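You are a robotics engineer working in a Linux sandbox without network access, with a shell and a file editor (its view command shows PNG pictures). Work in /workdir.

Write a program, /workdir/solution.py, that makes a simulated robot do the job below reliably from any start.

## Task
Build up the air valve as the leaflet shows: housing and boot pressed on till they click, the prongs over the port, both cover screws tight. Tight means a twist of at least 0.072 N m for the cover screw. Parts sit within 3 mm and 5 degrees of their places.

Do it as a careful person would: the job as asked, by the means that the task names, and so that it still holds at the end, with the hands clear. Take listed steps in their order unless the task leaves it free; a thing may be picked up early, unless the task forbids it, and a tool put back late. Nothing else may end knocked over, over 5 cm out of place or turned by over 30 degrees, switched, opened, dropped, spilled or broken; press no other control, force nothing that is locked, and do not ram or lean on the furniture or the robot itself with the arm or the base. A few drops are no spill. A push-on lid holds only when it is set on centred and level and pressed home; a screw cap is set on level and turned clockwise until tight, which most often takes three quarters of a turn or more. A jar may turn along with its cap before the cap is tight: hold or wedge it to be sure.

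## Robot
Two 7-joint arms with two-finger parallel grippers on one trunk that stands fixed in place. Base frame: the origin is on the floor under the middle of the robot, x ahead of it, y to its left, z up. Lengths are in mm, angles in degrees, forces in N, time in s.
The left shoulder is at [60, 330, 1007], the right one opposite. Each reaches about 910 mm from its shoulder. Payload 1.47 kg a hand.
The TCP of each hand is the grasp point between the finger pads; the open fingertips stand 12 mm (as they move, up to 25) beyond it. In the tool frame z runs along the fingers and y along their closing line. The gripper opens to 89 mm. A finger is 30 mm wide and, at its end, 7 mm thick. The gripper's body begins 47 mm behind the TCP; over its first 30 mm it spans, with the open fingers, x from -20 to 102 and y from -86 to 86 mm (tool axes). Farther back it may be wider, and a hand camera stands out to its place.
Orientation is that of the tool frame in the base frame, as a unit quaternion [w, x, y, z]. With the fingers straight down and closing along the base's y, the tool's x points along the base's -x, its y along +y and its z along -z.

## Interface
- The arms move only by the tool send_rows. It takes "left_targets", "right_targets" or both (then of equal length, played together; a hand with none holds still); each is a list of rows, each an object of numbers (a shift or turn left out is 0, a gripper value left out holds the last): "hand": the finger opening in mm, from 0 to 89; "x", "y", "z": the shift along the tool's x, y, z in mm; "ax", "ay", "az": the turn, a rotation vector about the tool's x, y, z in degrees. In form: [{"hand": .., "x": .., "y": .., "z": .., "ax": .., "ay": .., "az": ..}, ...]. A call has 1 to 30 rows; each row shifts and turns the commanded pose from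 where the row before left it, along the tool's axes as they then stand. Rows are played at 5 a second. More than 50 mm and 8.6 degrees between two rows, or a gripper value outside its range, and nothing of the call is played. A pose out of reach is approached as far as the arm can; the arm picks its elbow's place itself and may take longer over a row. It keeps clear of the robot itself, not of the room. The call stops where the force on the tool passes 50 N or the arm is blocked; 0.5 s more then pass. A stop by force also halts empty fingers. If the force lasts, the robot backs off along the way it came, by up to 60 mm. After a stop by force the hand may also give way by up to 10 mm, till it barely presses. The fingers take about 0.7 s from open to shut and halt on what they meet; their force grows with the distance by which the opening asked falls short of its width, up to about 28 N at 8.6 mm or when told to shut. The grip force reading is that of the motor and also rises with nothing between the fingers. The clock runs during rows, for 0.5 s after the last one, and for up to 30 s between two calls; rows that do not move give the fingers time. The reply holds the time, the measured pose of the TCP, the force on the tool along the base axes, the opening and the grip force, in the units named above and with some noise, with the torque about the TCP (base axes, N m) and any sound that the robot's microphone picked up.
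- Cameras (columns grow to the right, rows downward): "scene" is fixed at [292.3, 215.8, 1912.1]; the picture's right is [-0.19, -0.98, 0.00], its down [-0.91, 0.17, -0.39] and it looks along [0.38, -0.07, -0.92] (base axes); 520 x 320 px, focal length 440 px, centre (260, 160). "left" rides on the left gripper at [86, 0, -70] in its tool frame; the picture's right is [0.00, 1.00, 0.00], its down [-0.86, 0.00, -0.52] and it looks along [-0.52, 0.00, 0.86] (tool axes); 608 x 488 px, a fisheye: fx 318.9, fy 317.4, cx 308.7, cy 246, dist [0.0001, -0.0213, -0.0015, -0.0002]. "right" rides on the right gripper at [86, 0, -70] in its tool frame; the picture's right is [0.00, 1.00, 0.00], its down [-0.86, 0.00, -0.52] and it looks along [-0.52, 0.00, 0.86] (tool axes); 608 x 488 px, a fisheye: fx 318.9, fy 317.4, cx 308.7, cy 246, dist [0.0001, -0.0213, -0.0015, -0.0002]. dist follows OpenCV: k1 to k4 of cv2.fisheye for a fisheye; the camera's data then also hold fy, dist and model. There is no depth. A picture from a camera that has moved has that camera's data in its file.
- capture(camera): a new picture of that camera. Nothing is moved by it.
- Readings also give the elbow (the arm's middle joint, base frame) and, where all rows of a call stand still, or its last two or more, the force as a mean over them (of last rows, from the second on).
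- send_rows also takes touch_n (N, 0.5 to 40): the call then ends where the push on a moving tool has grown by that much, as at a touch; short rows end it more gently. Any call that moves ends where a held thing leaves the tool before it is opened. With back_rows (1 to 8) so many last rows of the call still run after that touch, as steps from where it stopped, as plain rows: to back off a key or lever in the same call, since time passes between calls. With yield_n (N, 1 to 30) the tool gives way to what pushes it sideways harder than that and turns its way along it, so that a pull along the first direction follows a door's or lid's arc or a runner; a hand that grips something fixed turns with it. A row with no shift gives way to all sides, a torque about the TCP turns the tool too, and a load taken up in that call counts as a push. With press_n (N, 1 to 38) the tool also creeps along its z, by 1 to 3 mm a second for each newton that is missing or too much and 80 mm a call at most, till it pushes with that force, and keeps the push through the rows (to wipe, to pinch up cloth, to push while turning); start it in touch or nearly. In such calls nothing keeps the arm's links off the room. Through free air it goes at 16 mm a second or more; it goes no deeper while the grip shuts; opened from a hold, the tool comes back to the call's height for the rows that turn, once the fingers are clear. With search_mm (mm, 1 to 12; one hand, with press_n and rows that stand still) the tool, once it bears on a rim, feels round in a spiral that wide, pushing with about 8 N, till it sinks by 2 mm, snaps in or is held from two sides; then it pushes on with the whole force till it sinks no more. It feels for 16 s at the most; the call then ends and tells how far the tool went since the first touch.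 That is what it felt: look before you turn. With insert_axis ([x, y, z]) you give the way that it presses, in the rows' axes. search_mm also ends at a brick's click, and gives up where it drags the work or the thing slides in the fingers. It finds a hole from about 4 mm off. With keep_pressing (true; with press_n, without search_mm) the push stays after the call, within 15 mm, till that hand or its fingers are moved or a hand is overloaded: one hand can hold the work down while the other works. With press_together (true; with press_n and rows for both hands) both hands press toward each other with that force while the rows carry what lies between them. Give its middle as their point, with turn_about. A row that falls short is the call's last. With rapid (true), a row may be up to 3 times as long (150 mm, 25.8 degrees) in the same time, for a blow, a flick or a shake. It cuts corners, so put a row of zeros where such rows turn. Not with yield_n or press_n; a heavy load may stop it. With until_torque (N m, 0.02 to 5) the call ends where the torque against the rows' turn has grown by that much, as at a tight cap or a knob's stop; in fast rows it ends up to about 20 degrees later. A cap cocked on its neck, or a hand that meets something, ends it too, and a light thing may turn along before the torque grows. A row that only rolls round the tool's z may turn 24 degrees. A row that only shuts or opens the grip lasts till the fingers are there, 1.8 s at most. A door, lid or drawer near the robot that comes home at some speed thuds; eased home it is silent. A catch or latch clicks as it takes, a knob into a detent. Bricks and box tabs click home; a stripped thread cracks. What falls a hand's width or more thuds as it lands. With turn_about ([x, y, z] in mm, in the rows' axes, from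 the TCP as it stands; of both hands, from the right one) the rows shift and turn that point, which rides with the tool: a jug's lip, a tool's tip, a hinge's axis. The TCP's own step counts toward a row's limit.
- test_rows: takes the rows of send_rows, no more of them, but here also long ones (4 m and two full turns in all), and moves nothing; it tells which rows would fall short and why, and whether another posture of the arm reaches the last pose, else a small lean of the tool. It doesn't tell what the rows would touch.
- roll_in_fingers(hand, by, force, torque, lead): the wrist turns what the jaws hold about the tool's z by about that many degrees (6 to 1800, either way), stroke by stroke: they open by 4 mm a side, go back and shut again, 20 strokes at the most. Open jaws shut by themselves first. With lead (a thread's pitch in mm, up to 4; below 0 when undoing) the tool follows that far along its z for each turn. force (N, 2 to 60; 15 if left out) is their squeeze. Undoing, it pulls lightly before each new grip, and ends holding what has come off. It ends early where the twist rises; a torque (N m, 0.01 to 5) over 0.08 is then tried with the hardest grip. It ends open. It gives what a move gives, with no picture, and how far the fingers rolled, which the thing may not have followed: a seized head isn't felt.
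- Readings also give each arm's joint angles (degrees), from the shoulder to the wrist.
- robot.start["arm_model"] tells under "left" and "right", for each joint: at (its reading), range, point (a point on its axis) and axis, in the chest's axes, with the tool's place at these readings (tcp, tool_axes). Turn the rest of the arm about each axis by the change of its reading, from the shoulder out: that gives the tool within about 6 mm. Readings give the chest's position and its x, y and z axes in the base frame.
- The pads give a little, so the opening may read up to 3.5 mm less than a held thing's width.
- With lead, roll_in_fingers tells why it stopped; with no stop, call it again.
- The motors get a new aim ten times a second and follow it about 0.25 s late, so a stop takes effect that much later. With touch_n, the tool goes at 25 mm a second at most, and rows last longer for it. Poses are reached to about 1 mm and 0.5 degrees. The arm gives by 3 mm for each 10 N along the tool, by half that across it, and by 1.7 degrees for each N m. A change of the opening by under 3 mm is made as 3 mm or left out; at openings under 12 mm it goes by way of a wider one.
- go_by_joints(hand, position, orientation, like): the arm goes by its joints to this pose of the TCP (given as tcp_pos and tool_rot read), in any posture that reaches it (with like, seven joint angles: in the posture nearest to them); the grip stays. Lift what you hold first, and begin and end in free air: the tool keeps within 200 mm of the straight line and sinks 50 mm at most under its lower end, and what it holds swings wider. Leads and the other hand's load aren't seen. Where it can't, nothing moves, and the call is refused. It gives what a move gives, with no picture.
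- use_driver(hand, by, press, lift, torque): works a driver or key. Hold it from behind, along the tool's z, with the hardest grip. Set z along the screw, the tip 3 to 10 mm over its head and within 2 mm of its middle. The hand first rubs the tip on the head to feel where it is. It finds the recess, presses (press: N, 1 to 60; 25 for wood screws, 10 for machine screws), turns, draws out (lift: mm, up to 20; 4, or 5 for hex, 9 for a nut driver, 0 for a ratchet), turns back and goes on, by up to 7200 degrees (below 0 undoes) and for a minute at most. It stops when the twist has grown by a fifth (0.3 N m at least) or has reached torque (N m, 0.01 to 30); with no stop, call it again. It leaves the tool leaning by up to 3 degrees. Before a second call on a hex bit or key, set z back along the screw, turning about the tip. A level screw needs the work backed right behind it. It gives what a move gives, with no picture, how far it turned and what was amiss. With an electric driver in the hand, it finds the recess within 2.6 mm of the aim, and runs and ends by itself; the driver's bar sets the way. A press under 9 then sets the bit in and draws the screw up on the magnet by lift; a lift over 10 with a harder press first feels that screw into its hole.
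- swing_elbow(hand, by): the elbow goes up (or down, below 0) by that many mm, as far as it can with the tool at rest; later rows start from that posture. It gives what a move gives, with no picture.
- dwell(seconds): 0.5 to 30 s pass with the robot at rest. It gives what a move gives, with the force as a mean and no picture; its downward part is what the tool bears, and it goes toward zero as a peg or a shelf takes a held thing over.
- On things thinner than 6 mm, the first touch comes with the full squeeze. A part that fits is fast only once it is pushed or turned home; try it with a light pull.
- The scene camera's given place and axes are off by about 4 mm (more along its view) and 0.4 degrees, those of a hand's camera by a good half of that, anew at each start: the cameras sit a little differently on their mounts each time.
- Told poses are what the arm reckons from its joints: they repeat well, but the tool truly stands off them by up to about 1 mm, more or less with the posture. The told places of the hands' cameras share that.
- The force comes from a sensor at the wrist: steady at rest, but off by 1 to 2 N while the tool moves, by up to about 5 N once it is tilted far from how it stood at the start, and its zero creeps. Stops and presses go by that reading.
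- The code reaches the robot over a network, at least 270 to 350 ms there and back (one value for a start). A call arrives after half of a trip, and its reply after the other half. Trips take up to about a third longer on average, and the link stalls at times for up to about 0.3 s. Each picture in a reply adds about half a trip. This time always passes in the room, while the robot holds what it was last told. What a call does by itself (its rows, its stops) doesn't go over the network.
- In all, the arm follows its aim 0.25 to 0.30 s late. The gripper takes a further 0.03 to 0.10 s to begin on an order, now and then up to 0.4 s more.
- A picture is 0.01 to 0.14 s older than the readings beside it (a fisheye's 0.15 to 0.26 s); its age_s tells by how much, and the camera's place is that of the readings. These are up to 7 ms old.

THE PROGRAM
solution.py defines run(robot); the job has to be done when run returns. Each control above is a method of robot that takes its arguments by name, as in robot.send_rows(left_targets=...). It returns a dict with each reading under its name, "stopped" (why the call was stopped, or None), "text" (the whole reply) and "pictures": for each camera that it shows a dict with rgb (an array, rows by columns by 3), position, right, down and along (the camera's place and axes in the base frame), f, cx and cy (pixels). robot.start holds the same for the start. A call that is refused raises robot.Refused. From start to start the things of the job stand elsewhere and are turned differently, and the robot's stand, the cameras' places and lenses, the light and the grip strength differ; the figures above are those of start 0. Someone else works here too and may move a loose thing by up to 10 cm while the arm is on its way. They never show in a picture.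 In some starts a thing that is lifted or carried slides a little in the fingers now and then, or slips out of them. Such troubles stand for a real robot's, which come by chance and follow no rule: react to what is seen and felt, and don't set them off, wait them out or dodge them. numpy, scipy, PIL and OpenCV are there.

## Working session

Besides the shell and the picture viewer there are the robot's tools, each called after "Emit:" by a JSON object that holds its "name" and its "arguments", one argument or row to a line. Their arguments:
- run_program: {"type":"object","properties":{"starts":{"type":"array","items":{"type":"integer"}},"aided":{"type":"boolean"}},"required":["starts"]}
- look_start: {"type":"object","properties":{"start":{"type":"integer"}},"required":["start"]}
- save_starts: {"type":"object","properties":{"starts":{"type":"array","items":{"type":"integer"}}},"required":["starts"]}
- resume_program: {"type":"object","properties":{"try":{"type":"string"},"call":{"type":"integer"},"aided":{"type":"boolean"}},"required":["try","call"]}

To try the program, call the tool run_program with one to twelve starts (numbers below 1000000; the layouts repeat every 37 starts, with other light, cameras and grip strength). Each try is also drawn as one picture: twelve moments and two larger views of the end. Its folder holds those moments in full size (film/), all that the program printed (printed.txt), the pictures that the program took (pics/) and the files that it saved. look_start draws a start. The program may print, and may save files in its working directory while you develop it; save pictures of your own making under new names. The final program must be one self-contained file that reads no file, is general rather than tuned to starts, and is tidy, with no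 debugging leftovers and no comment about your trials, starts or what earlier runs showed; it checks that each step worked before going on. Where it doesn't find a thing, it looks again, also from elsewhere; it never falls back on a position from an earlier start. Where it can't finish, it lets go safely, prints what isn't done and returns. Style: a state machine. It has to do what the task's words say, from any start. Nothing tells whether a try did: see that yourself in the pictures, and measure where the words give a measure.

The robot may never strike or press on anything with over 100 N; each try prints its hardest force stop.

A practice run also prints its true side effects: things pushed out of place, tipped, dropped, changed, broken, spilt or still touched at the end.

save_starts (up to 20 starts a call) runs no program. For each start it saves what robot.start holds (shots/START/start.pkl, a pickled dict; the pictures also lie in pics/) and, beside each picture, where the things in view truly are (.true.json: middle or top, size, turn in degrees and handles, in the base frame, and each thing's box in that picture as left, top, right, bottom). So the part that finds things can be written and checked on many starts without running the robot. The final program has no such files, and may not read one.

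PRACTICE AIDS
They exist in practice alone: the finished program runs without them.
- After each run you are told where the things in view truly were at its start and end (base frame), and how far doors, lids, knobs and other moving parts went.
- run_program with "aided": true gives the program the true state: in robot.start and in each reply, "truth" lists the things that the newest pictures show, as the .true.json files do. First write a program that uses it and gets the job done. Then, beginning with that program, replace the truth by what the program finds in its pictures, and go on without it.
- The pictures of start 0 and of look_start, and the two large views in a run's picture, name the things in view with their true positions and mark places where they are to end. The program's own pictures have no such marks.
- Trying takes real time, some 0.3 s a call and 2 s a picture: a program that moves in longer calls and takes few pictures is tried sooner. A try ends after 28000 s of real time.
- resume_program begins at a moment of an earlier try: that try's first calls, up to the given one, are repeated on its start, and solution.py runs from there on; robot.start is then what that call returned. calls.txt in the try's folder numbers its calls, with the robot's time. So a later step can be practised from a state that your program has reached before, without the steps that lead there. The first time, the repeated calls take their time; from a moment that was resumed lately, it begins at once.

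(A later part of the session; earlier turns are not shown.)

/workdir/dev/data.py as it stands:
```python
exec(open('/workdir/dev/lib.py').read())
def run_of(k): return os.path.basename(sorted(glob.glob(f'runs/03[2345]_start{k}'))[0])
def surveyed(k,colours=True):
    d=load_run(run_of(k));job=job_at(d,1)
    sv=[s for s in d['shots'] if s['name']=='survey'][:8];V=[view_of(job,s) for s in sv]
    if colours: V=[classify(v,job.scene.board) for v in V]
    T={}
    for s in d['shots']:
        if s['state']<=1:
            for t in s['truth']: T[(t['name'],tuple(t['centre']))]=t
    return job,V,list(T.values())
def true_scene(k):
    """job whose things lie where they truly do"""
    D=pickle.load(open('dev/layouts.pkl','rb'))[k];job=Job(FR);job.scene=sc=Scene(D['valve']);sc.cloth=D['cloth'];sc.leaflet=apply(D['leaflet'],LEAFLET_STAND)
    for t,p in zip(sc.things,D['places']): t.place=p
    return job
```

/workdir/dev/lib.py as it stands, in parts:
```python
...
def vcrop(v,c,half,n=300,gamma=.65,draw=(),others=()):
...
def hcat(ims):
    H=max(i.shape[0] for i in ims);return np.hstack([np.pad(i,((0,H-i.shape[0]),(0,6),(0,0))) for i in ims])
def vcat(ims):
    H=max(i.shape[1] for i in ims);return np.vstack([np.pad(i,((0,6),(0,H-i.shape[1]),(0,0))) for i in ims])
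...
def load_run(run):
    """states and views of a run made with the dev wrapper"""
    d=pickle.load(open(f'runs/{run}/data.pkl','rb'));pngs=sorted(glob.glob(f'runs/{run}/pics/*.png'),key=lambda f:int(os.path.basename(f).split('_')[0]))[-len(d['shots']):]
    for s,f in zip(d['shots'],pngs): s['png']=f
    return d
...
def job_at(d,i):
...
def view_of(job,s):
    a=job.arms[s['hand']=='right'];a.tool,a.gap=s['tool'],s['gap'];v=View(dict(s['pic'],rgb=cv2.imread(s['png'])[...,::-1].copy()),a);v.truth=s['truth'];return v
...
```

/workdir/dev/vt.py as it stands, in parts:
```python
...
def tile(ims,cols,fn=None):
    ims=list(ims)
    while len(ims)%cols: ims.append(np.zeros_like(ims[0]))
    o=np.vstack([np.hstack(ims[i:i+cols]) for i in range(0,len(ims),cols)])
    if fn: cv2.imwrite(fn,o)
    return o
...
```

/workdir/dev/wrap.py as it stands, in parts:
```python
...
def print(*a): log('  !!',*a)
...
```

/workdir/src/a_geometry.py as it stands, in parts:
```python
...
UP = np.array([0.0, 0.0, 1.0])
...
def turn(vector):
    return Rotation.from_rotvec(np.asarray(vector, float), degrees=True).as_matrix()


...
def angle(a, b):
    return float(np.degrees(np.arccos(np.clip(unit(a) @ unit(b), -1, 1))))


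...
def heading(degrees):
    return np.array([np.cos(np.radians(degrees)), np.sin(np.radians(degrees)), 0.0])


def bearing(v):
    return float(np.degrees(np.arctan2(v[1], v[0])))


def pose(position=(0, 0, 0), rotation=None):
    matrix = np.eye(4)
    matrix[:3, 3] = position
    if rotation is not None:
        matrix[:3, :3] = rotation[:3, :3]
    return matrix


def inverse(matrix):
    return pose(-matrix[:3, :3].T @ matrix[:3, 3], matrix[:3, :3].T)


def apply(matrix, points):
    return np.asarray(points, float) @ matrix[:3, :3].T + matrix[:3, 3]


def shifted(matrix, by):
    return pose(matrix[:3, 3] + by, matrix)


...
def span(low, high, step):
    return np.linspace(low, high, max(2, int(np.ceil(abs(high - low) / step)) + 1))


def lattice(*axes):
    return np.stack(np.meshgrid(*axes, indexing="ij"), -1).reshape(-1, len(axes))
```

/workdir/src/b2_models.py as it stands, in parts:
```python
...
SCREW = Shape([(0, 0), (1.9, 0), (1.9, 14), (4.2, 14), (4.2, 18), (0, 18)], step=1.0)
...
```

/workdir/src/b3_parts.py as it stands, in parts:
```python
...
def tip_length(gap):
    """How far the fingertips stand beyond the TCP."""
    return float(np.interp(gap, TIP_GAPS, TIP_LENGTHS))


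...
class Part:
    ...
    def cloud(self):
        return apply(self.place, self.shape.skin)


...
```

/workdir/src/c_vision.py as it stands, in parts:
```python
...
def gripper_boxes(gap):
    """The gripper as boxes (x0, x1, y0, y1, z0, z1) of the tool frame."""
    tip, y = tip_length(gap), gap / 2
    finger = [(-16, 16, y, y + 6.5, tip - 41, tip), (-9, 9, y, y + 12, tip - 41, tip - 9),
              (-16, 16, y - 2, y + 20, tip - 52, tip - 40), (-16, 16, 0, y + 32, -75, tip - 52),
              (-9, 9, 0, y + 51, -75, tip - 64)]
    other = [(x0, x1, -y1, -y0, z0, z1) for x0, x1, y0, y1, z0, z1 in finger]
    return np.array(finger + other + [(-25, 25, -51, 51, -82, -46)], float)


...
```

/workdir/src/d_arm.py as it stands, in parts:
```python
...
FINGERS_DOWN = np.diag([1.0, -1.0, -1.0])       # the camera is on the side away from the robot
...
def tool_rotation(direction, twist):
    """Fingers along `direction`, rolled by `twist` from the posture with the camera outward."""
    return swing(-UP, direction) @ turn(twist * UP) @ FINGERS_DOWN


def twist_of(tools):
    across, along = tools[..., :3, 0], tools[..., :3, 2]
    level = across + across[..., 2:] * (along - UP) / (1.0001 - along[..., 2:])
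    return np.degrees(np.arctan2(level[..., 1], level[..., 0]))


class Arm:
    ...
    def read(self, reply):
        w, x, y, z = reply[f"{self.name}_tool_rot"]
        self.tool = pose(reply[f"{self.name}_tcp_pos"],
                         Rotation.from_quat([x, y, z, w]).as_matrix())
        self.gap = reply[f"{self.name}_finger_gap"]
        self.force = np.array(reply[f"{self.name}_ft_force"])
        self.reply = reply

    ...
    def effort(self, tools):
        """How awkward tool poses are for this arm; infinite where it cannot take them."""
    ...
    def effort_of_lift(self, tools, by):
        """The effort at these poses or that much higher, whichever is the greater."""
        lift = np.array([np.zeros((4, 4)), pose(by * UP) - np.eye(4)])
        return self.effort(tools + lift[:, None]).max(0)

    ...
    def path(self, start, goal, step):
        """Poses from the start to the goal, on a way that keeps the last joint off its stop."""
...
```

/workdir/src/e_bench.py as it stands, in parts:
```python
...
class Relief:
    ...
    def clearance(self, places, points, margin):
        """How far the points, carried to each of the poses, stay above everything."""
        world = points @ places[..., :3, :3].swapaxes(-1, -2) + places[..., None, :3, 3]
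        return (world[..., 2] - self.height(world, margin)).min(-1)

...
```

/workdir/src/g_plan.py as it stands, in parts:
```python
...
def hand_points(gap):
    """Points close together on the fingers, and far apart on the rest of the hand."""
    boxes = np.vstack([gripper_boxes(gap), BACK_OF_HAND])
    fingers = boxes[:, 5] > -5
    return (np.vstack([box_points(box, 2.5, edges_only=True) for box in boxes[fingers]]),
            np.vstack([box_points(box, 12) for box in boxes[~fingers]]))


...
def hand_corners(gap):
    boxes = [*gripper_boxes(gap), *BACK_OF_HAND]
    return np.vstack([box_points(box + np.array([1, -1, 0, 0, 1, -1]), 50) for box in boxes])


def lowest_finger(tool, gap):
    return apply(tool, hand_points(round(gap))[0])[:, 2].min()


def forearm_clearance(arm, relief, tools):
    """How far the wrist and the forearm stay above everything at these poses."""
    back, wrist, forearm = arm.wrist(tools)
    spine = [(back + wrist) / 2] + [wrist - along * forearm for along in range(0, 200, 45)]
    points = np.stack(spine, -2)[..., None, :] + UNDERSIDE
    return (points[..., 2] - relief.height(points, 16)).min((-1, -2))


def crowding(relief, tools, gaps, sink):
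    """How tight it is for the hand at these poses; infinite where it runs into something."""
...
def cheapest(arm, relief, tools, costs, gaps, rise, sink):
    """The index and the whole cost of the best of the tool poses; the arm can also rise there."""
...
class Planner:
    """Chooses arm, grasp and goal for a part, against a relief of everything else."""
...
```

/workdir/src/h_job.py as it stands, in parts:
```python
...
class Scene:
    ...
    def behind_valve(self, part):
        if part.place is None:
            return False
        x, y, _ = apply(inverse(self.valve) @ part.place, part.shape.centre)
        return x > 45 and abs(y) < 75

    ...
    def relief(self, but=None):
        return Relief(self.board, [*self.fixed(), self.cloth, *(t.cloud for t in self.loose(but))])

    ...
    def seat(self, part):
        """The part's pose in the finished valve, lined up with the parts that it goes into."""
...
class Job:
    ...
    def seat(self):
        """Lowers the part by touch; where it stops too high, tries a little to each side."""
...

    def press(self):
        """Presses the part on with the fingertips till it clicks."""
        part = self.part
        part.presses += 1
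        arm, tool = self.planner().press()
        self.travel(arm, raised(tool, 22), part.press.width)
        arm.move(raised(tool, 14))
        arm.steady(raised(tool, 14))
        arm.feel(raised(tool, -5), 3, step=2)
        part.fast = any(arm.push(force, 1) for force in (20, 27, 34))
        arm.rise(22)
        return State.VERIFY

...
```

```bash
cd /workdir; cat src/a_geometry.py | sed -n 1,108p | grep -v '^$' | head -90; cat > dev/t_sweep.py <<'E'
exec(open('/workdir/dev/data.py').read())
for k in map(int,sys.argv[1:]):
    job=true_scene(k);sc=job.scene;B=sc.board[:3,3]
    for p in sc.parts[:int(os.environ.get("N",0))]: p.place=sc.seat(p);p.fitted=True
    for p in [p for p in sc.parts if p.shape is SCREW and sc.behind_valve(p)]:
        R=sc.relief(p);c=apply(p.place,[0,0,12]);floor=p.cloud[:,2].min();fingers=hand_points(0)[0];out=[]
        print(k,B,c-sc.valve[:3,3],bearing(p.place[:3,2]),'leaflet',sc.leaflet[:,0].min()-B[0])
        for wb in (90,-90,60,-60):
            way=heading(wb);back=(p.cloud-c)@way
            par=[(r,pt,tw) for r in range(-50,51,5) for pt in range(-10,26,3) for tw in range(-40,41,10)]
            T=[];W=[]
            for r,pt,tw in par:
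                rot=turn(tw*UP)@turn([0,-pt,0])@turn([r,0,0])@FINGERS_DOWN
                f=fingers@rot.T;low=f[:,2].min();blade=f[f[:,2]<low+2.5];tall=f[f[:,2]<low+9]
                side=np.cross(UP,way);mid=((blade@side).max()+(blade@side).min())/2
                T.append(pose(c*[1,1,0]+(floor+.8-low)*UP-mid*side+(back.min()-2-(tall@way).max())*way,rot));W.append(np.ptp(blade@side))
            T=np.array(T)
            for arm in job.arms:
                cost=arm.effort_of_lift(T,10)+arm.effort(T+pose(70*way)-np.eye(4))*0
                for d in (0,25,50,70):
                    ok=np.flatnonzero(np.isfinite(cost));Td=T[ok]+pose(d*way)-np.eye(4)
                    if len(ok): cost[ok]+=crowding(R,Td,[0],0)/2+np.where(forearm_clearance(arm,R,Td)<8,np.inf,0)
                for i in np.flatnonzero(np.isfinite(cost)): out.append((cost[i]+abs(par[i][0])/5,arm.name,wb,par[i],round(W[i]),round(cost[i],1)))
        out.sort()
        for o in out[:6]: print('   ',o[1:])
        for o in sorted(out,key=lambda o:abs(o[3][0]))[:3]: print('   min roll',o[1:])
E
export OMP_NUM_THREADS=1; python3 dev/t_sweep.py 0 27 > /tmp/a.txt 2>&1 & python3 dev/t_sweep.py 32 9 > /tmp/b.txt 2>&1; wait; cat /tmp/a.txt /tmp/b.txt
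```

```text
"""Builds up the air valve shown on the leaflet.
Every part is found by fitting its outline to pictures of the hand cameras. Grasps are planned
against a height map of the bench. A state machine takes each part through find, pick, fit and
verify, and goes back to looking whenever a check fails.
Lengths are in mm and angles in degrees; poses are 4 x 4 matrices in the base frame.
"""
import contextlib
import copy
import functools
import itertools
from dataclasses import dataclass, field, replace
from enum import Enum, auto
import cv2
import numpy as np
from scipy import fft, ndimage
from scipy.spatial.transform import Rotation
# ------------------------------------------------------------------------------------ geometry
UP = np.array([0.0, 0.0, 1.0])
class Trouble(Exception):
    """A step did not go as planned."""
def unit(v):
    v = np.asarray(v, float)
    return v / (np.linalg.norm(v, axis=-1, keepdims=True) + 1e-12)
def turn(vector):
    return Rotation.from_rotvec(np.asarray(vector, float), degrees=True).as_matrix()
def turn_of(matrix):
    return Rotation.from_matrix(matrix[:3, :3]).as_rotvec(degrees=True)
def swing(a, b):
    """The shortest rotation that takes direction a to direction b."""
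    axis = np.cross(a, b)
    if np.linalg.norm(axis) < 1e-9:
        axis = np.cross(a, [0.6, 0.8, 0.0])
    return turn(unit(axis) * angle(a, b))
def angle(a, b):
    return float(np.degrees(np.arccos(np.clip(unit(a) @ unit(b), -1, 1))))
def wrap(degrees):
    return (degrees + 180) % 360 - 180
def heading(degrees):
    return np.array([np.cos(np.radians(degrees)), np.sin(np.radians(degrees)), 0.0])
def bearing(v):
    return float(np.degrees(np.arctan2(v[1], v[0])))
def pose(position=(0, 0, 0), rotation=None):
    matrix = np.eye(4)
    matrix[:3, 3] = position
    if rotation is not None:
        matrix[:3, :3] = rotation[:3, :3]
    return matrix
def inverse(matrix):
    return pose(-matrix[:3, :3].T @ matrix[:3, 3], matrix[:3, :3].T)
def apply(matrix, points):
    return np.asarray(points, float) @ matrix[:3, :3].T + matrix[:3, 3]
def shifted(matrix, by):
    return pose(matrix[:3, 3] + by, matrix)
def raised(matrix, by):
    return shifted(matrix, by * UP)
def turned(matrix, vector, about):
    """The pose after a rotation about a point of the base frame."""
    rotation = turn(vector)
    return pose(about + rotation @ (matrix[:3, 3] - about), rotation @ matrix[:3, :3])
def tilt_of(matrix):
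    return angle(matrix[:3, 2], UP)
def span(low, high, step):
    return np.linspace(low, high, max(2, int(np.ceil(abs(high - low) / step)) + 1))
def lattice(*axes):
    return np.stack(np.meshgrid(*axes, indexing="ij"), -1).reshape(-1, len(axes))
/workdir/dev/t_sweep.py:19: RuntimeWarning: invalid value encountered in multiply
  cost=arm.effort_of_lift(T,10)+arm.effort(T+pose(70*way)-np.eye(4))*0
0 [694.72 129.19 752.  ] [ 94.05  -4.12 -94.62] 30.206894594059627 leaflet 163.8657368192935
27 [694.88 -19.43 752.  ] [ 78.71  16.63 -94.06] 82.71855085166415 leaflet 172.42900652226547
/workdir/dev/t_sweep.py:19: RuntimeWarning: invalid value encountered in multiply
  cost=arm.effort_of_lift(T,10)+arm.effort(T+pose(70*way)-np.eye(4))*0
32 [695.15 -19.68 752.  ] [ 72.98 -13.14 -93.79] 107.71552288529955 leaflet 142.91488801667367
9 [644.7  -69.59 752.  ] [ 80.41 -23.32 -93.25] 45.394439971643024 leaflet 137.2756627485303
    ('right', 90, (30, 20, 40), 7, np.float64(6.8))
    ('right', -90, (30, 20, 40), 7, np.float64(7.0))
    ('right', -90, (35, 23, 40), 6, np.float64(7.7))
    ('right', -90, (25, 17, 40), 8, np.float64(11.6))
    ('right', 90, (25, 17, 40), 8, np.float64(14.1))
    ('right', -90, (30, 20, 30), 7, np.float64(16.8))
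   min roll ('right', -90, (25, 17, 40), 8, np.float64(11.6))
   min roll ('right', 90, (25, 17, 40), 8, np.float64(14.1))
   min roll ('right', 90, (30, 20, 40), 7, np.float64(6.8))
```

```bash
cd /workdir; cat > dev/t_sweep.py <<'E'
exec(open('/workdir/dev/data.py').read())
for k in map(int,sys.argv[1:]):
    job=true_scene(k);sc=job.scene;B=sc.board[:3,3]
    for p in [p for p in sc.parts if p.shape is SCREW and sc.behind_valve(p)]:
        R=sc.relief(p);c=apply(p.place,[0,0,12]);floor=752
        print(k,B,c-sc.valve[:3,3],bearing(p.place[:3,2]),'leaflet',sc.leaflet[:,0].min()-B[0])
        par=np.array([(l,b,tw) for l in range(5,76,5) for b in range(-120,121,10) for tw in range(-180,180,10)])
        rots=np.array([tool_rotation(turn(l*np.cross(heading(b),UP))@-UP,tw) for l,b,tw in par])
        for gap in (0,89):
          fingers=hand_points(gap)[0];f=fingers@rots.swapaxes(1,2);low=f[np.arange(len(f)),f[...,2].argmin(1)]
          for dx in (0,5):
            T=np.tile(np.eye(4),(len(par),1,1));T[:,:3,:3]=rots;T[:,:3,3]=c*[1,1,0]+[dx,0,floor+.8]-low
            for arm in job.arms:
                cost=arm.effort_of_lift(T,6);ok=np.flatnonzero(np.isfinite(cost));ok=ok[R.clearance(T[ok],hand_corners(gap),0)>0]
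                if not len(ok): print('  ',gap,dx,arm.name,'none');continue
                cr=crowding(R,T[ok],[gap],0)+np.where(forearm_clearance(arm,R,T[ok])<8,np.inf,0);good=ok[np.isfinite(cr)];cr=cr[np.isfinite(cr)]
                roll=np.degrees(np.arcsin(T[good,2,1]));o=np.argsort(cr+abs(roll)/3)[:3]
                print('  ',gap,dx,arm.name,len(good),[f"lean{par[good[i]][0]} dir{par[good[i]][1]} tw{par[good[i]][2]} roll{roll[i]:.0f} c{cr[i]:.0f}" for i in o])
E
export OMP_NUM_THREADS=1; python3 dev/t_sweep.py 0 27 > /tmp/a.txt 2>&1 & python3 dev/t_sweep.py 32 > /tmp/b.txt 2>&1; wait; cat /tmp/a.txt /tmp/b.txt
```

```text
0 [694.72 129.19 752.  ] [ 94.05  -4.12 -94.62] 30.206894594059627 leaflet 163.8657368192935
   0 0 left 22 ['lean20 dir-60 tw30 roll20 c3', 'lean35 dir-80 tw-90 roll-6 c8', 'lean35 dir-80 tw90 roll6 c8']
   0 0 right 1 ['lean55 dir60 tw-10 roll-50 c8']
   0 5 left 42 ['lean15 dir-30 tw-40 roll-3 c3', 'lean40 dir-80 tw-90 roll-6 c3', 'lean45 dir-80 tw-90 roll-7 c3']
   0 5 right none
   89 0 left 51 ['lean20 dir-40 tw-40 roll-0 c1', 'lean15 dir-10 tw-20 roll-3 c1', 'lean20 dir-20 tw-30 roll-3 c1']
   89 0 right none
   89 5 left 97 ['lean25 dir-40 tw140 roll0 c1', 'lean20 dir-20 tw-30 roll-3 c0', 'lean25 dir-30 tw-40 roll-4 c1']
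   89 5 right none
27 [694.88 -19.43 752.  ] [ 78.71  16.63 -94.06] 82.71855085166415 leaflet 172.42900652226547
   0 0 left 2 ['lean35 dir-70 tw-10 roll30 c3', 'lean35 dir-70 tw0 roll33 c3']
   0 0 right 1 ['lean55 dir80 tw10 roll-50 c3']
   0 5 left 3 ['lean35 dir-70 tw-10 roll30 c1', 'lean35 dir-70 tw0 roll33 c1', 'lean35 dir-70 tw20 roll35 c8']
   0 5 right 3 ['lean50 dir80 tw20 roll-42 c3', 'lean55 dir80 tw10 roll-50 c1', 'lean55 dir80 tw20 roll-45 c8']
   89 0 left 1 ['lean55 dir-80 tw-10 roll50 c3']
   89 0 right 0 []
   89 5 left 1 ['lean55 dir-80 tw-10 roll50 c1']
   89 5 right 0 []
32 [695.15 -19.68 752.  ] [ 72.98 -13.14 -93.79] 107.71552288529955 leaflet 142.91488801667367
   0 0 left none
   0 0 right 17 ['lean35 dir80 tw10 roll-33 c1', 'lean40 dir80 tw10 roll-37 c1', 'lean40 dir80 tw0 roll-39 c1']
   0 5 left none
   0 5 right 21 ['lean35 dir70 tw10 roll-30 c3', 'lean40 dir70 tw0 roll-37 c1', 'lean40 dir80 tw10 roll-37 c1']
   89 0 left 0 []
   89 0 right 1 ['lean15 dir0 tw10 roll3 c8']
   89 5 left none
   89 5 right 0 []
```

```bash
cd /workdir; ls runs/037_start35/film runs/037_start35 | head -40; ls v | head -80
```

```text
runs/037_start35:
calls.txt
data.pkl
film
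film.png
log.txt
pics
printed.txt
solution.py

runs/037_start35/film:
00_0s.png
01_50s.png
02_102s.png
03_184s.png
04_315s.png
05_491s.png
06_749s.png
07_975s.png
08_1231s.png
09_1446s.png
10_1778s.png
11_2158s.png
a.png
b.png
hand2.png
verify_037_start12.png
verify_037_start35.png
verify_a.png
```

```bash
cd /workdir; python3 - <<'E'
import cv2,numpy as np,glob
fs=sorted(glob.glob('runs/037_start35/film/*.png'))
ims=[cv2.imread(f) for f in fs];print(ims[0].shape)
sel=[ims[i] for i in (3,4,9,10)]
cv2.imwrite('v/a.png',np.vstack([np.hstack(sel[:2]),np.hstack(sel[2:])]))
E
```

```text
(400, 640, 3)
dev/t_pen.py:2:NAMESB=['pad','back','tiplink','link']*2+['body','hand','wrist','cable','cam']
dev/t_dbg.py:2:NAMESB=['pad','back','tiplink','link','knuckle']*2+['body','hand','hand2','hand3','wrist','cable','cam']
```

View /workdir/v/a.png

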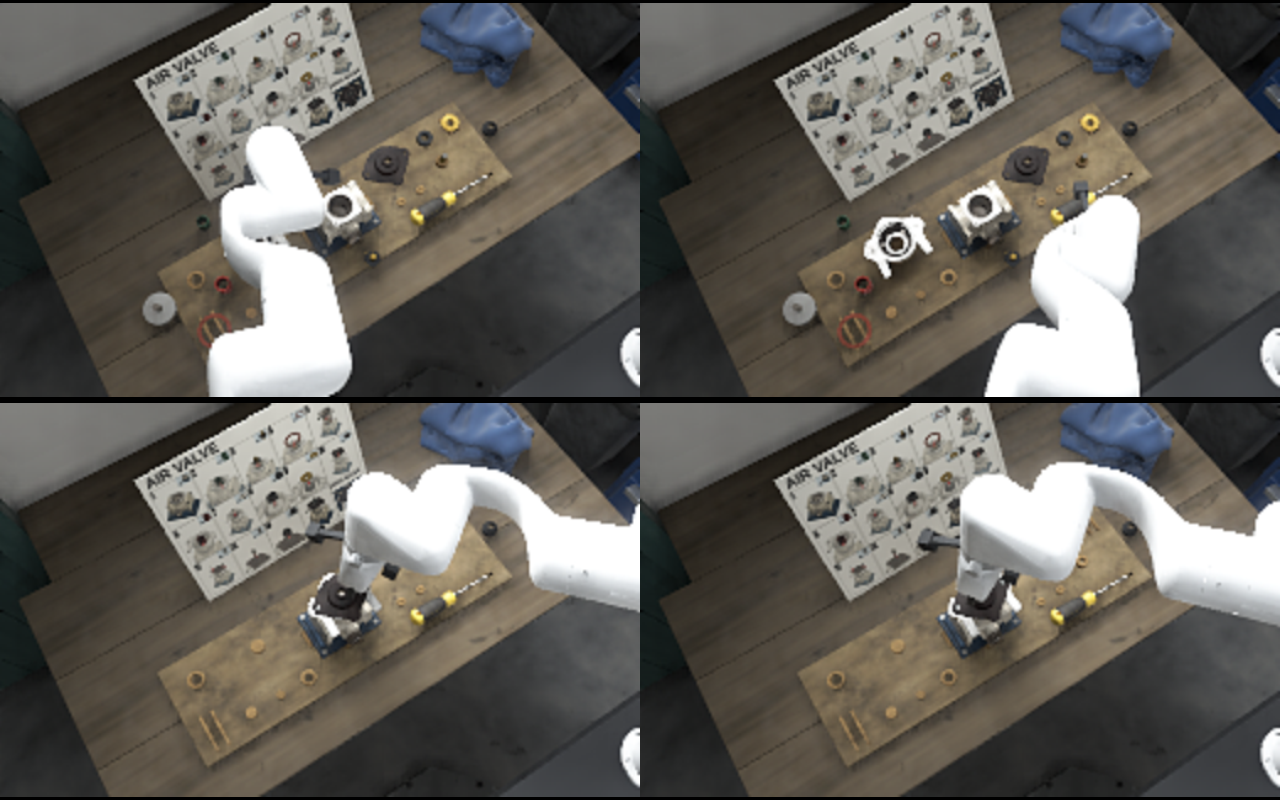

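```bash
cd /workdir; cat > dev/t_sweep.py <<'E'
exec(open('/workdir/dev/data.py').read())
for k in map(int,sys.argv[1:]):
    job=true_scene(k);sc=job.scene;B=sc.board[:3,3]
    for p in [p for p in sc.parts if p.shape is SCREW and sc.behind_valve(p)]:
        R=sc.relief(p);c=apply(p.place,[0,0,14]);floor=752
        print(k,B,c-sc.valve[:3,3],bearing(p.place[:3,2]),'leaflet',sc.leaflet[:,0].min()-B[0])
        for sgn in (1,-1):
          way=heading(90*sgn)
          par=np.array([(l,b,tw) for l in range(10,66,3) for b in range(30,101,5) for tw in range(-40,41,10)])
          rots=np.array([tool_rotation(turn(l*np.cross(heading(-sgn*b),UP))@-UP,tw) for l,b,tw in par])
          f=hand_points(0)[0]@rots.swapaxes(1,2);low=f[np.arange(len(f)),f[...,2].argmin(1)];f=f-low[:,None]
          lead=np.where(f[...,2]<7,f@way,0).max(1);xs=np.where(f[...,2]<3,f[...,0],np.nan);mid=np.nanmean(xs,1);wid=np.nanmax(xs,1)-np.nanmin(xs,1)
          for dx in (0,4):
            T=np.tile(np.eye(4),(len(par),1,1));T[:,:3,:3]=rots
            T[:,:3,3]=c*[1,1,0]+[dx,0,floor+.8]-low-np.outer(mid,[1,0,0])+np.outer(((p.cloud-c)@way).min()-1-lead,way)
            for arm in job.arms:
                cost=arm.effort_of_lift(T,6);ok=np.flatnonzero(np.isfinite(cost));ok=ok[R.clearance(T[ok],hand_corners(0),0)>0]
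                if not len(ok): continue
                cr=sum(crowding(R,T[ok]+pose(d*way)-np.eye(4),[0],0) for d in (0,30,60))+np.where(forearm_clearance(arm,R,T[ok])<8,np.inf,0);good=ok[np.isfinite(cr)];cr=cr[np.isfinite(cr)]
                if not len(good): continue
                roll=np.degrees(np.arcsin(T[good,2,1]));o=np.argsort(cr+abs(roll)/3)[:3]
                print('  way',sgn,dx,arm.name,len(good),[f"lean{par[good[i]][0]} dir{par[good[i]][1]} tw{par[good[i]][2]} roll{roll[i]:.0f} w{wid[good[i]]:.0f} c{cr[i]:.0f}" for i in o])
E
export OMP_NUM_THREADS=1; python3 dev/t_sweep.py 0 27 > /tmp/a.txt 2>&1 & python3 dev/t_sweep.py 32 9 18 > /tmp/b.txt 2>&1; wait; cat /tmp/a.txt /tmp/b.txt
```

```text
0 [694.72 129.19 752.  ] [ 95.76  -3.13 -94.29] 30.206894594059627 leaflet 163.8657368192935
  way 1 0 left 7 ['lean40 dir80 tw-30 roll29 w6 c5', 'lean40 dir80 tw-40 roll24 w8 c7', 'lean43 dir80 tw-30 roll31 w6 c5']
  way 1 4 left 12 ['lean34 dir75 tw-40 roll19 w9 c7', 'lean37 dir75 tw-40 roll20 w9 c7', 'lean43 dir75 tw-30 roll29 w6 c5']
27 [694.88 -19.43 752.  ] [ 78.96  18.58 -93.73] 82.71855085166415 leaflet 172.42900652226547
32 [695.15 -19.68 752.  ] [ 72.38 -11.26 -93.46] 107.71552288529955 leaflet 142.91488801667367
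9 [644.7  -69.59 752.  ] [ 81.79 -21.91 -92.92] 45.394439971643024 leaflet 137.2756627485303
  way -1 0 right 4 ['lean37 dir90 tw40 roll-27 w10 c14', 'lean25 dir90 tw40 roll-19 w13 c19', 'lean31 dir90 tw40 roll-23 w10 c19']
  way -1 4 right 19 ['lean19 dir80 tw40 roll-12 w16 c19', 'lean40 dir90 tw40 roll-29 w7 c14', 'lean31 dir85 tw40 roll-21 w10 c17']
18 [645.  30. 752.] [ 78.5   21.48 -93.42] -33.218434250898646 leaflet 198.81263569616544
  way 1 0 left 117 ['lean10 dir45 tw-10 roll6 w22 c3', 'lean10 dir50 tw-10 roll6 w24 c3', 'lean10 dir55 tw-10 roll7 w24 c3']
  way 1 4 left 153 ['lean10 dir50 tw0 roll8 w25 c1', 'lean10 dir55 tw0 roll8 w30 c1', 'lean10 dir60 tw0 roll9 w32 c1']
  way -1 0 left 13 ['lean10 dir50 tw0 roll-8 w25 c3', 'lean10 dir60 tw10 roll-8 w26 c3', 'lean10 dir55 tw0 roll-8 w30 c3']
  way -1 4 left 9 ['lean10 dir50 tw0 roll-8 w25 c0', 'lean10 dir55 tw0 roll-8 w30 c0', 'lean10 dir40 tw-10 roll-8 w24 c3']
  way -1 4 right 2 ['lean46 dir90 tw40 roll-33 w7 c24', 'lean49 dir90 tw40 roll-35 w7 c24']
```

```bash
cd /workdir; cat > dev/t_sweep.py <<'E'
exec(open('/workdir/dev/data.py').read())
for k in map(int,sys.argv[1:]):
    job=true_scene(k);sc=job.scene;B=sc.board[:3,3]
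    for p in [p for p in sc.parts if p.shape is SCREW and sc.behind_valve(p)]:
        R=sc.relief();c=apply(p.place,[0,0,16]);floor=752
        print(k,B,c-sc.valve[:3,3],bearing(p.place[:3,2]),'leaflet',sc.leaflet[:,0].min()-B[0])
        for sgn in (1,-1):
          way=heading(90*sgn)
          par=np.array([(l,b,tw) for l in range(10,66,3) for b in range(0,101,5) for tw in range(-40,41,10)])
          rots=np.array([tool_rotation(turn(l*np.cross(heading(-sgn*b),UP))@-UP,tw) for l,b,tw in par])
          for gap in (0,60,89):
           f=hand_points(gap)[0]@rots.swapaxes(1,2)
           if gap: f=np.where((f@way<0)[...,None],f,[0,0,999])
           low=f[np.arange(len(f)),f[...,2].argmin(1)];out=[]
           for dx,d,h in itertools.product((-1,2),(5,8,11,15,20),(.8,3,5)):
            T=np.tile(np.eye(4),(len(par),1,1));T[:,:3,:3]=rots
            T[:,:3,3]=c*[1,1,0]+[dx,0,floor+h]-low-d*way
            for arm in job.arms:
                cost=arm.effort_of_lift(T,6);ok=np.flatnonzero(np.isfinite(cost));ok=ok[R.clearance(T[ok],hand_corners(gap),0)>0]
                if not len(ok): continue
                cr=crowding(R,T[ok],[gap],0)+np.where(forearm_clearance(arm,R,T[ok])<8,np.inf,0)
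                for i,c_ in zip(ok,cr):
                    roll=np.degrees(np.arcsin(T[i,2,1]))
                    if np.isfinite(c_): out.append((c_+abs(roll)/6+h,f"{arm.name[0]} lean{par[i][0]} dir{par[i][1]} tw{par[i][2]} roll{roll:.0f} dx{dx} d{d} h{h} c{c_:.0f}"))
           if out: print('  way',sgn,'gap',gap,len(out),[o[1] for o in sorted(out)[:3]],flush=True)
E
export OMP_NUM_THREADS=1; python3 dev/t_sweep.py 0 27 > /tmp/a.txt 2>&1 & python3 dev/t_sweep.py 32  > /tmp/b.txt 2>&1; wait; cat /tmp/a.txt /tmp/b.txt
python3 - <<'E'
exec(open('/workdir/dev/data.py').read())
ims=[]
for k in (27,32):
    d=load_run(run_of(k));job=job_at(d,1);v0=job.scene.valve
    S=[s for s in d['shots'] if s['name']=='orient'][2:]
    ims.append(hcat([vcrop(view_of(job,S[i]),apply(v0,[20,0,-30]),85,330) for i in (0,2,4,6)]))
cv2.imwrite('v/a.png',vcat(ims))
E
```

```text
0 [694.72 129.19 752.  ] [ 97.46  -2.14 -93.97] 30.206894594059627 leaflet 163.8657368192935
  way 1 gap 0 1316 ['l lean16 dir35 tw-40 roll-1 dx2 d20 h0.8 c3', 'l lean16 dir35 tw-40 roll-1 dx2 d15 h0.8 c4', 'l lean16 dir35 tw-40 roll-1 dx2 d11 h0.8 c5']
  way 1 gap 60 1939 ['l lean22 dir40 tw-40 roll0 dx2 d15 h0.8 c1', 'l lean22 dir40 tw-40 roll0 dx2 d20 h0.8 c1', 'l lean19 dir40 tw-40 roll-0 dx-1 d15 h0.8 c1']
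  way 1 gap 89 1900 ['l lean22 dir45 tw-30 roll6 dx-1 d15 h0.8 c0', 'l lean22 dir45 tw-30 roll6 dx2 d15 h0.8 c0', 'l lean19 dir30 tw-30 roll0 dx-1 d15 h0.8 c1']
  way -1 gap 0 67 ['l lean13 dir0 tw-30 roll-6 dx-1 d20 h5 c1', 'l lean13 dir0 tw-30 roll-6 dx2 d20 h5 c1', 'l lean13 dir5 tw-30 roll-7 dx-1 d20 h5 c1']
  way -1 gap 60 238 ['l lean19 dir5 tw30 roll8 dx2 d20 h0.8 c1', 'l lean19 dir10 tw40 roll9 dx-1 d20 h0.8 c1', 'l lean19 dir5 tw40 roll11 dx-1 d20 h0.8 c1']
  way -1 gap 89 177 ['l lean22 dir0 tw30 roll11 dx2 d20 h0.8 c1', 'l lean22 dir0 tw30 roll11 dx2 d15 h0.8 c2', 'l lean22 dir0 tw40 roll14 dx-1 d20 h0.8 c1']
27 [694.88 -19.43 752.  ] [ 79.21  20.54 -93.41] 82.71855085166415 leaflet 172.42900652226547
  way 1 gap 0 82 ['l lean40 dir75 tw-10 roll36 dx2 d15 h0.8 c3', 'l lean37 dir70 tw-10 roll31 dx2 d15 h0.8 c5', 'l lean40 dir70 tw-10 roll34 dx2 d15 h0.8 c5']
  way 1 gap 60 20 ['l lean40 dir60 tw40 roll39 dx2 d20 h3 c5', 'l lean40 dir60 tw40 roll39 dx2 d20 h5 c4', 'l lean37 dir60 tw40 roll36 dx2 d20 h5 c5']
  way 1 gap 89 2 ['l lean19 dir15 tw-10 roll2 dx2 d5 h5 c10', 'l lean19 dir10 tw-10 roll0 dx2 d5 h5 c15']
32 [695.15 -19.68 752.  ] [ 71.78  -9.38 -93.13] 107.71552288529955 leaflet 142.91488801667367
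  way -1 gap 0 289 ['r lean49 dir80 tw10 roll-45 dx2 d20 h0.8 c3', 'r lean46 dir80 tw10 roll-43 dx2 d15 h0.8 c4', 'r lean49 dir80 tw10 roll-45 dx2 d15 h0.8 c4']
  way -1 gap 60 1 ['r lean52 dir80 tw-20 roll-51 dx2 d8 h5 c5']
  way -1 gap 89 11 ['r lean19 dir45 tw20 roll-8 dx2 d8 h3 c4', 'r lean19 dir45 tw20 roll-8 dx2 d5 h3 c5', 'r lean19 dir45 tw20 roll-8 dx2 d8 h5 c4']
```

View /workdir/v/a.png

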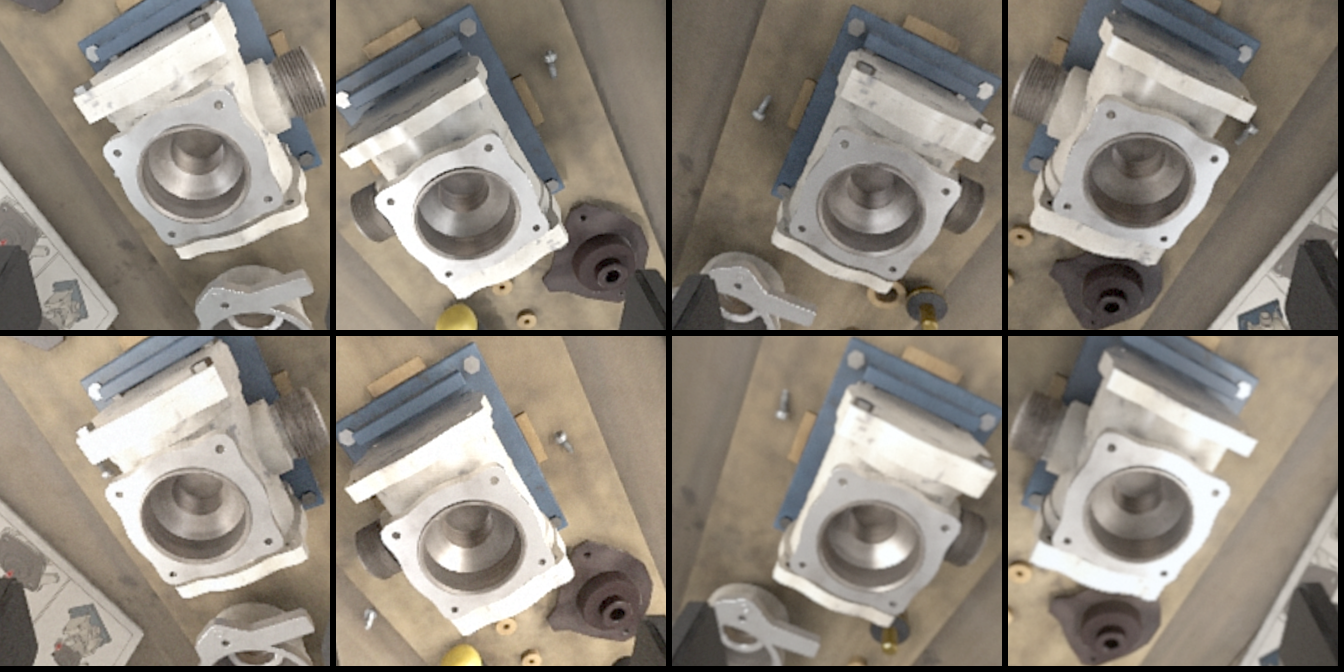

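```bash
cd /workdir; cat > /tmp/e.py <<'E'
import sys;sys.path.insert(0,'dev');from ed import *
sub('c','[(-25, 25, -51, 51, -82, -46)]','[(-22, 25, -51, 51, -82, -46)]')
sub('g','''    def press(self):
        """The arm and''','''    def drag(self, with_part):
        """Arm, tool pose and stroke with which a fingertip draws a screw out to one side.

        The shut fingers come down beyond its head, as far as the relief `with_part` lets them.
        """
        head, best = apply(self.part.place, [0, 0, 16]), (np.inf, None)
        floor, fingers = self.relief.height(head), hand_points(0)[0]
        for arm in self.arms:
            way, tools, costs = arm.side * self.seat[:3, 1], [], []
            stroke = way * max(95 - (head - self.seat[:3, 3] * [1, 0, 0]) @ way
                               + with_part.board[:3, 3] * [0, 1, 0] @ way, 50)
            for lean, direction, twist in lattice(span(10, 55, 3), span(20, 90, 5), span(-20, 40, 10)):
                along = turn(lean * np.cross(heading(-arm.side * direction), UP)) @ -UP
                rotation = tool_rotation(along, -arm.side * twist)
                for inset, beyond in lattice([2, 5, 9, 16], [6, 10, 15]):
                    edge = rotation @ [inset - 16, -6.5 * arm.side, tip_length(0)]
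                    tools.append(pose([*head[:2], floor] - beyond * way - edge, rotation))
                    costs.append(15 * abs(rotation[2, 1]) + 12 / inset + 25 / beyond)
            tools = np.array(tools)
            height = -with_part.clearance(tools, fingers[fingers[:, 2] > 10], 0)
            tools[:, 2, 3] += height
            costs = np.where(height < 5.5, costs + 0.5 * height, np.inf)
            index, cost = cheapest(arm, self.relief, tools, costs, (0,), 8, 0.5)
            if cost < best[0]:
                best = (cost, (arm, tools[index], stroke))
        return best[1]

    def press(self):
        """The arm and''')
E
python3 /tmp/e.py
cat > dev/t_sweep.py <<'E'
exec(open('/workdir/dev/data.py').read())
for k in map(int,sys.argv[1:]):
    job=true_scene(k);sc=job.scene;B=sc.board[:3,3]
    for p in [p for p in sc.parts if p.shape is SCREW and sc.behind_valve(p)]:
        t0=time.time();P=Planner(p,sc.valve,sc.relief(p),job.arms);r=P.drag(sc.relief());c=apply(p.place,[0,0,16])
        if not r: print(k,'none');continue
        arm,t,stroke=r;e=inverse(t)@np.r_[c,1]
        print(k,c-sc.valve[:3,3],arm.name,f"lean{angle(t[:3,2],-UP):.0f} dir{bearing(t[:3,2]):.0f} tw{twist_of(t):.0f} roll{np.degrees(np.arcsin(t[2,1])):.0f} edge slope{np.degrees(np.arcsin(t[2,0])):.0f} head in tool",e[:3],'low',round(lowest_finger(t,0)-752,1),stroke,[float(crowding(P.relief,shifted(t,s*stroke)[None],[0],.5)[0]) for s in (0,.1,.3,.6,1)],arm.effort(shifted(t,stroke)),f'{time.time()-t0:.0f}s',flush=True)
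E
export OMP_NUM_THREADS=1; python3 dev/t_sweep.py 0 27 18 30 > /tmp/a.txt 2>&1 & python3 dev/t_sweep.py 32 9 22 19 > /tmp/b.txt 2>&1; wait; cat /tmp/a.txt /tmp/b.txt
```

```text
0 [ 97.46  -2.14 -93.97] left lean13 dir-50 tw10 roll11 edge slope6 head in tool [  1.04 -12.46  24.88] low 3.6 [ 0.56 96.6   0.  ] [1.0, 1.0, 0.0, 0.0, 1.0] 0.08454975397352561 9s
27 [ 79.21  20.54 -93.41] left lean37 dir-75 tw-10 roll33 edge slope15 head in tool [ -8.32 -18.47  16.15] low 1.9 [-0.12 74.57  0.  ] [3.0, 3.0, inf, inf, inf] 0.7429990242113599 9s
18 [ 80.15  20.4  -93.09] left lean10 dir-50 tw0 roll8 edge slope6 head in tool [ -6.52 -20.93  19.88] low 0.0 [-0.01 74.61  0.  ] [0.0, 0.0, 0.0, 0.0, 3.0] 0.053646597645276226 8s
30 [ 83.27  -1.24 -92.8 ] right lean10 dir60 tw-0 roll-9 edge slope5 head in tool [ 0.32 20.89 19.97] low 0.0 [ -0.19 -93.91  -0.  ] [0.0, 0.0, 0.0, 0.0, 0.0] 0.05519029178004748 8s
32 [ 71.78  -9.38 -93.13] right lean49 dir85 tw10 roll-47 edge slope11 head in tool [-11.92  15.08  12.72] low 1.9 [  0.13 -85.52  -0.  ] [1.5, 1.5, 1.5, inf, inf] 1.4068583995519472 9s
9 [ 83.18 -20.51 -92.6 ] right lean10 dir25 tw-10 roll-6 edge slope8 head in tool [ 3.05 20.99 21.91] low 0.0 [  0.32 -74.16  -0.  ] [3.0, 3.0, inf, 3.0, 3.0] 0.0727574467135557 9s
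22 [ 84.91 -17.23 -93.51] left lean10 dir-55 tw0 roll8 edge slope6 head in tool [  0.31 -20.97  20.37] low 0.0 [ -0.43 112.54   0.  ] [0.0, 0.0, 0.0, 0.0, inf] 0.05379281784549324 8s
19 [ 88.93  50.32 -93.69] right lean10 dir20 tw-0 roll-3 edge slope9 head in tool [-6.42 21.31 21.55] low 0.0 [   0.64 -144.94   -0.  ] [0.0, 1.0, inf, inf, 0.0] 0.33666157142578745 8s
19 [ 82.21 -31.52 -93.35] right lean10 dir90 tw-0 roll-10 edge slope0 head in tool [ 0.07 20.49 18.05] low 0.0 [  0.28 -63.13  -0.  ] [0.0, 0.0, 0.0, 0.0, 0.0] 0.05811741100511233 7s
```

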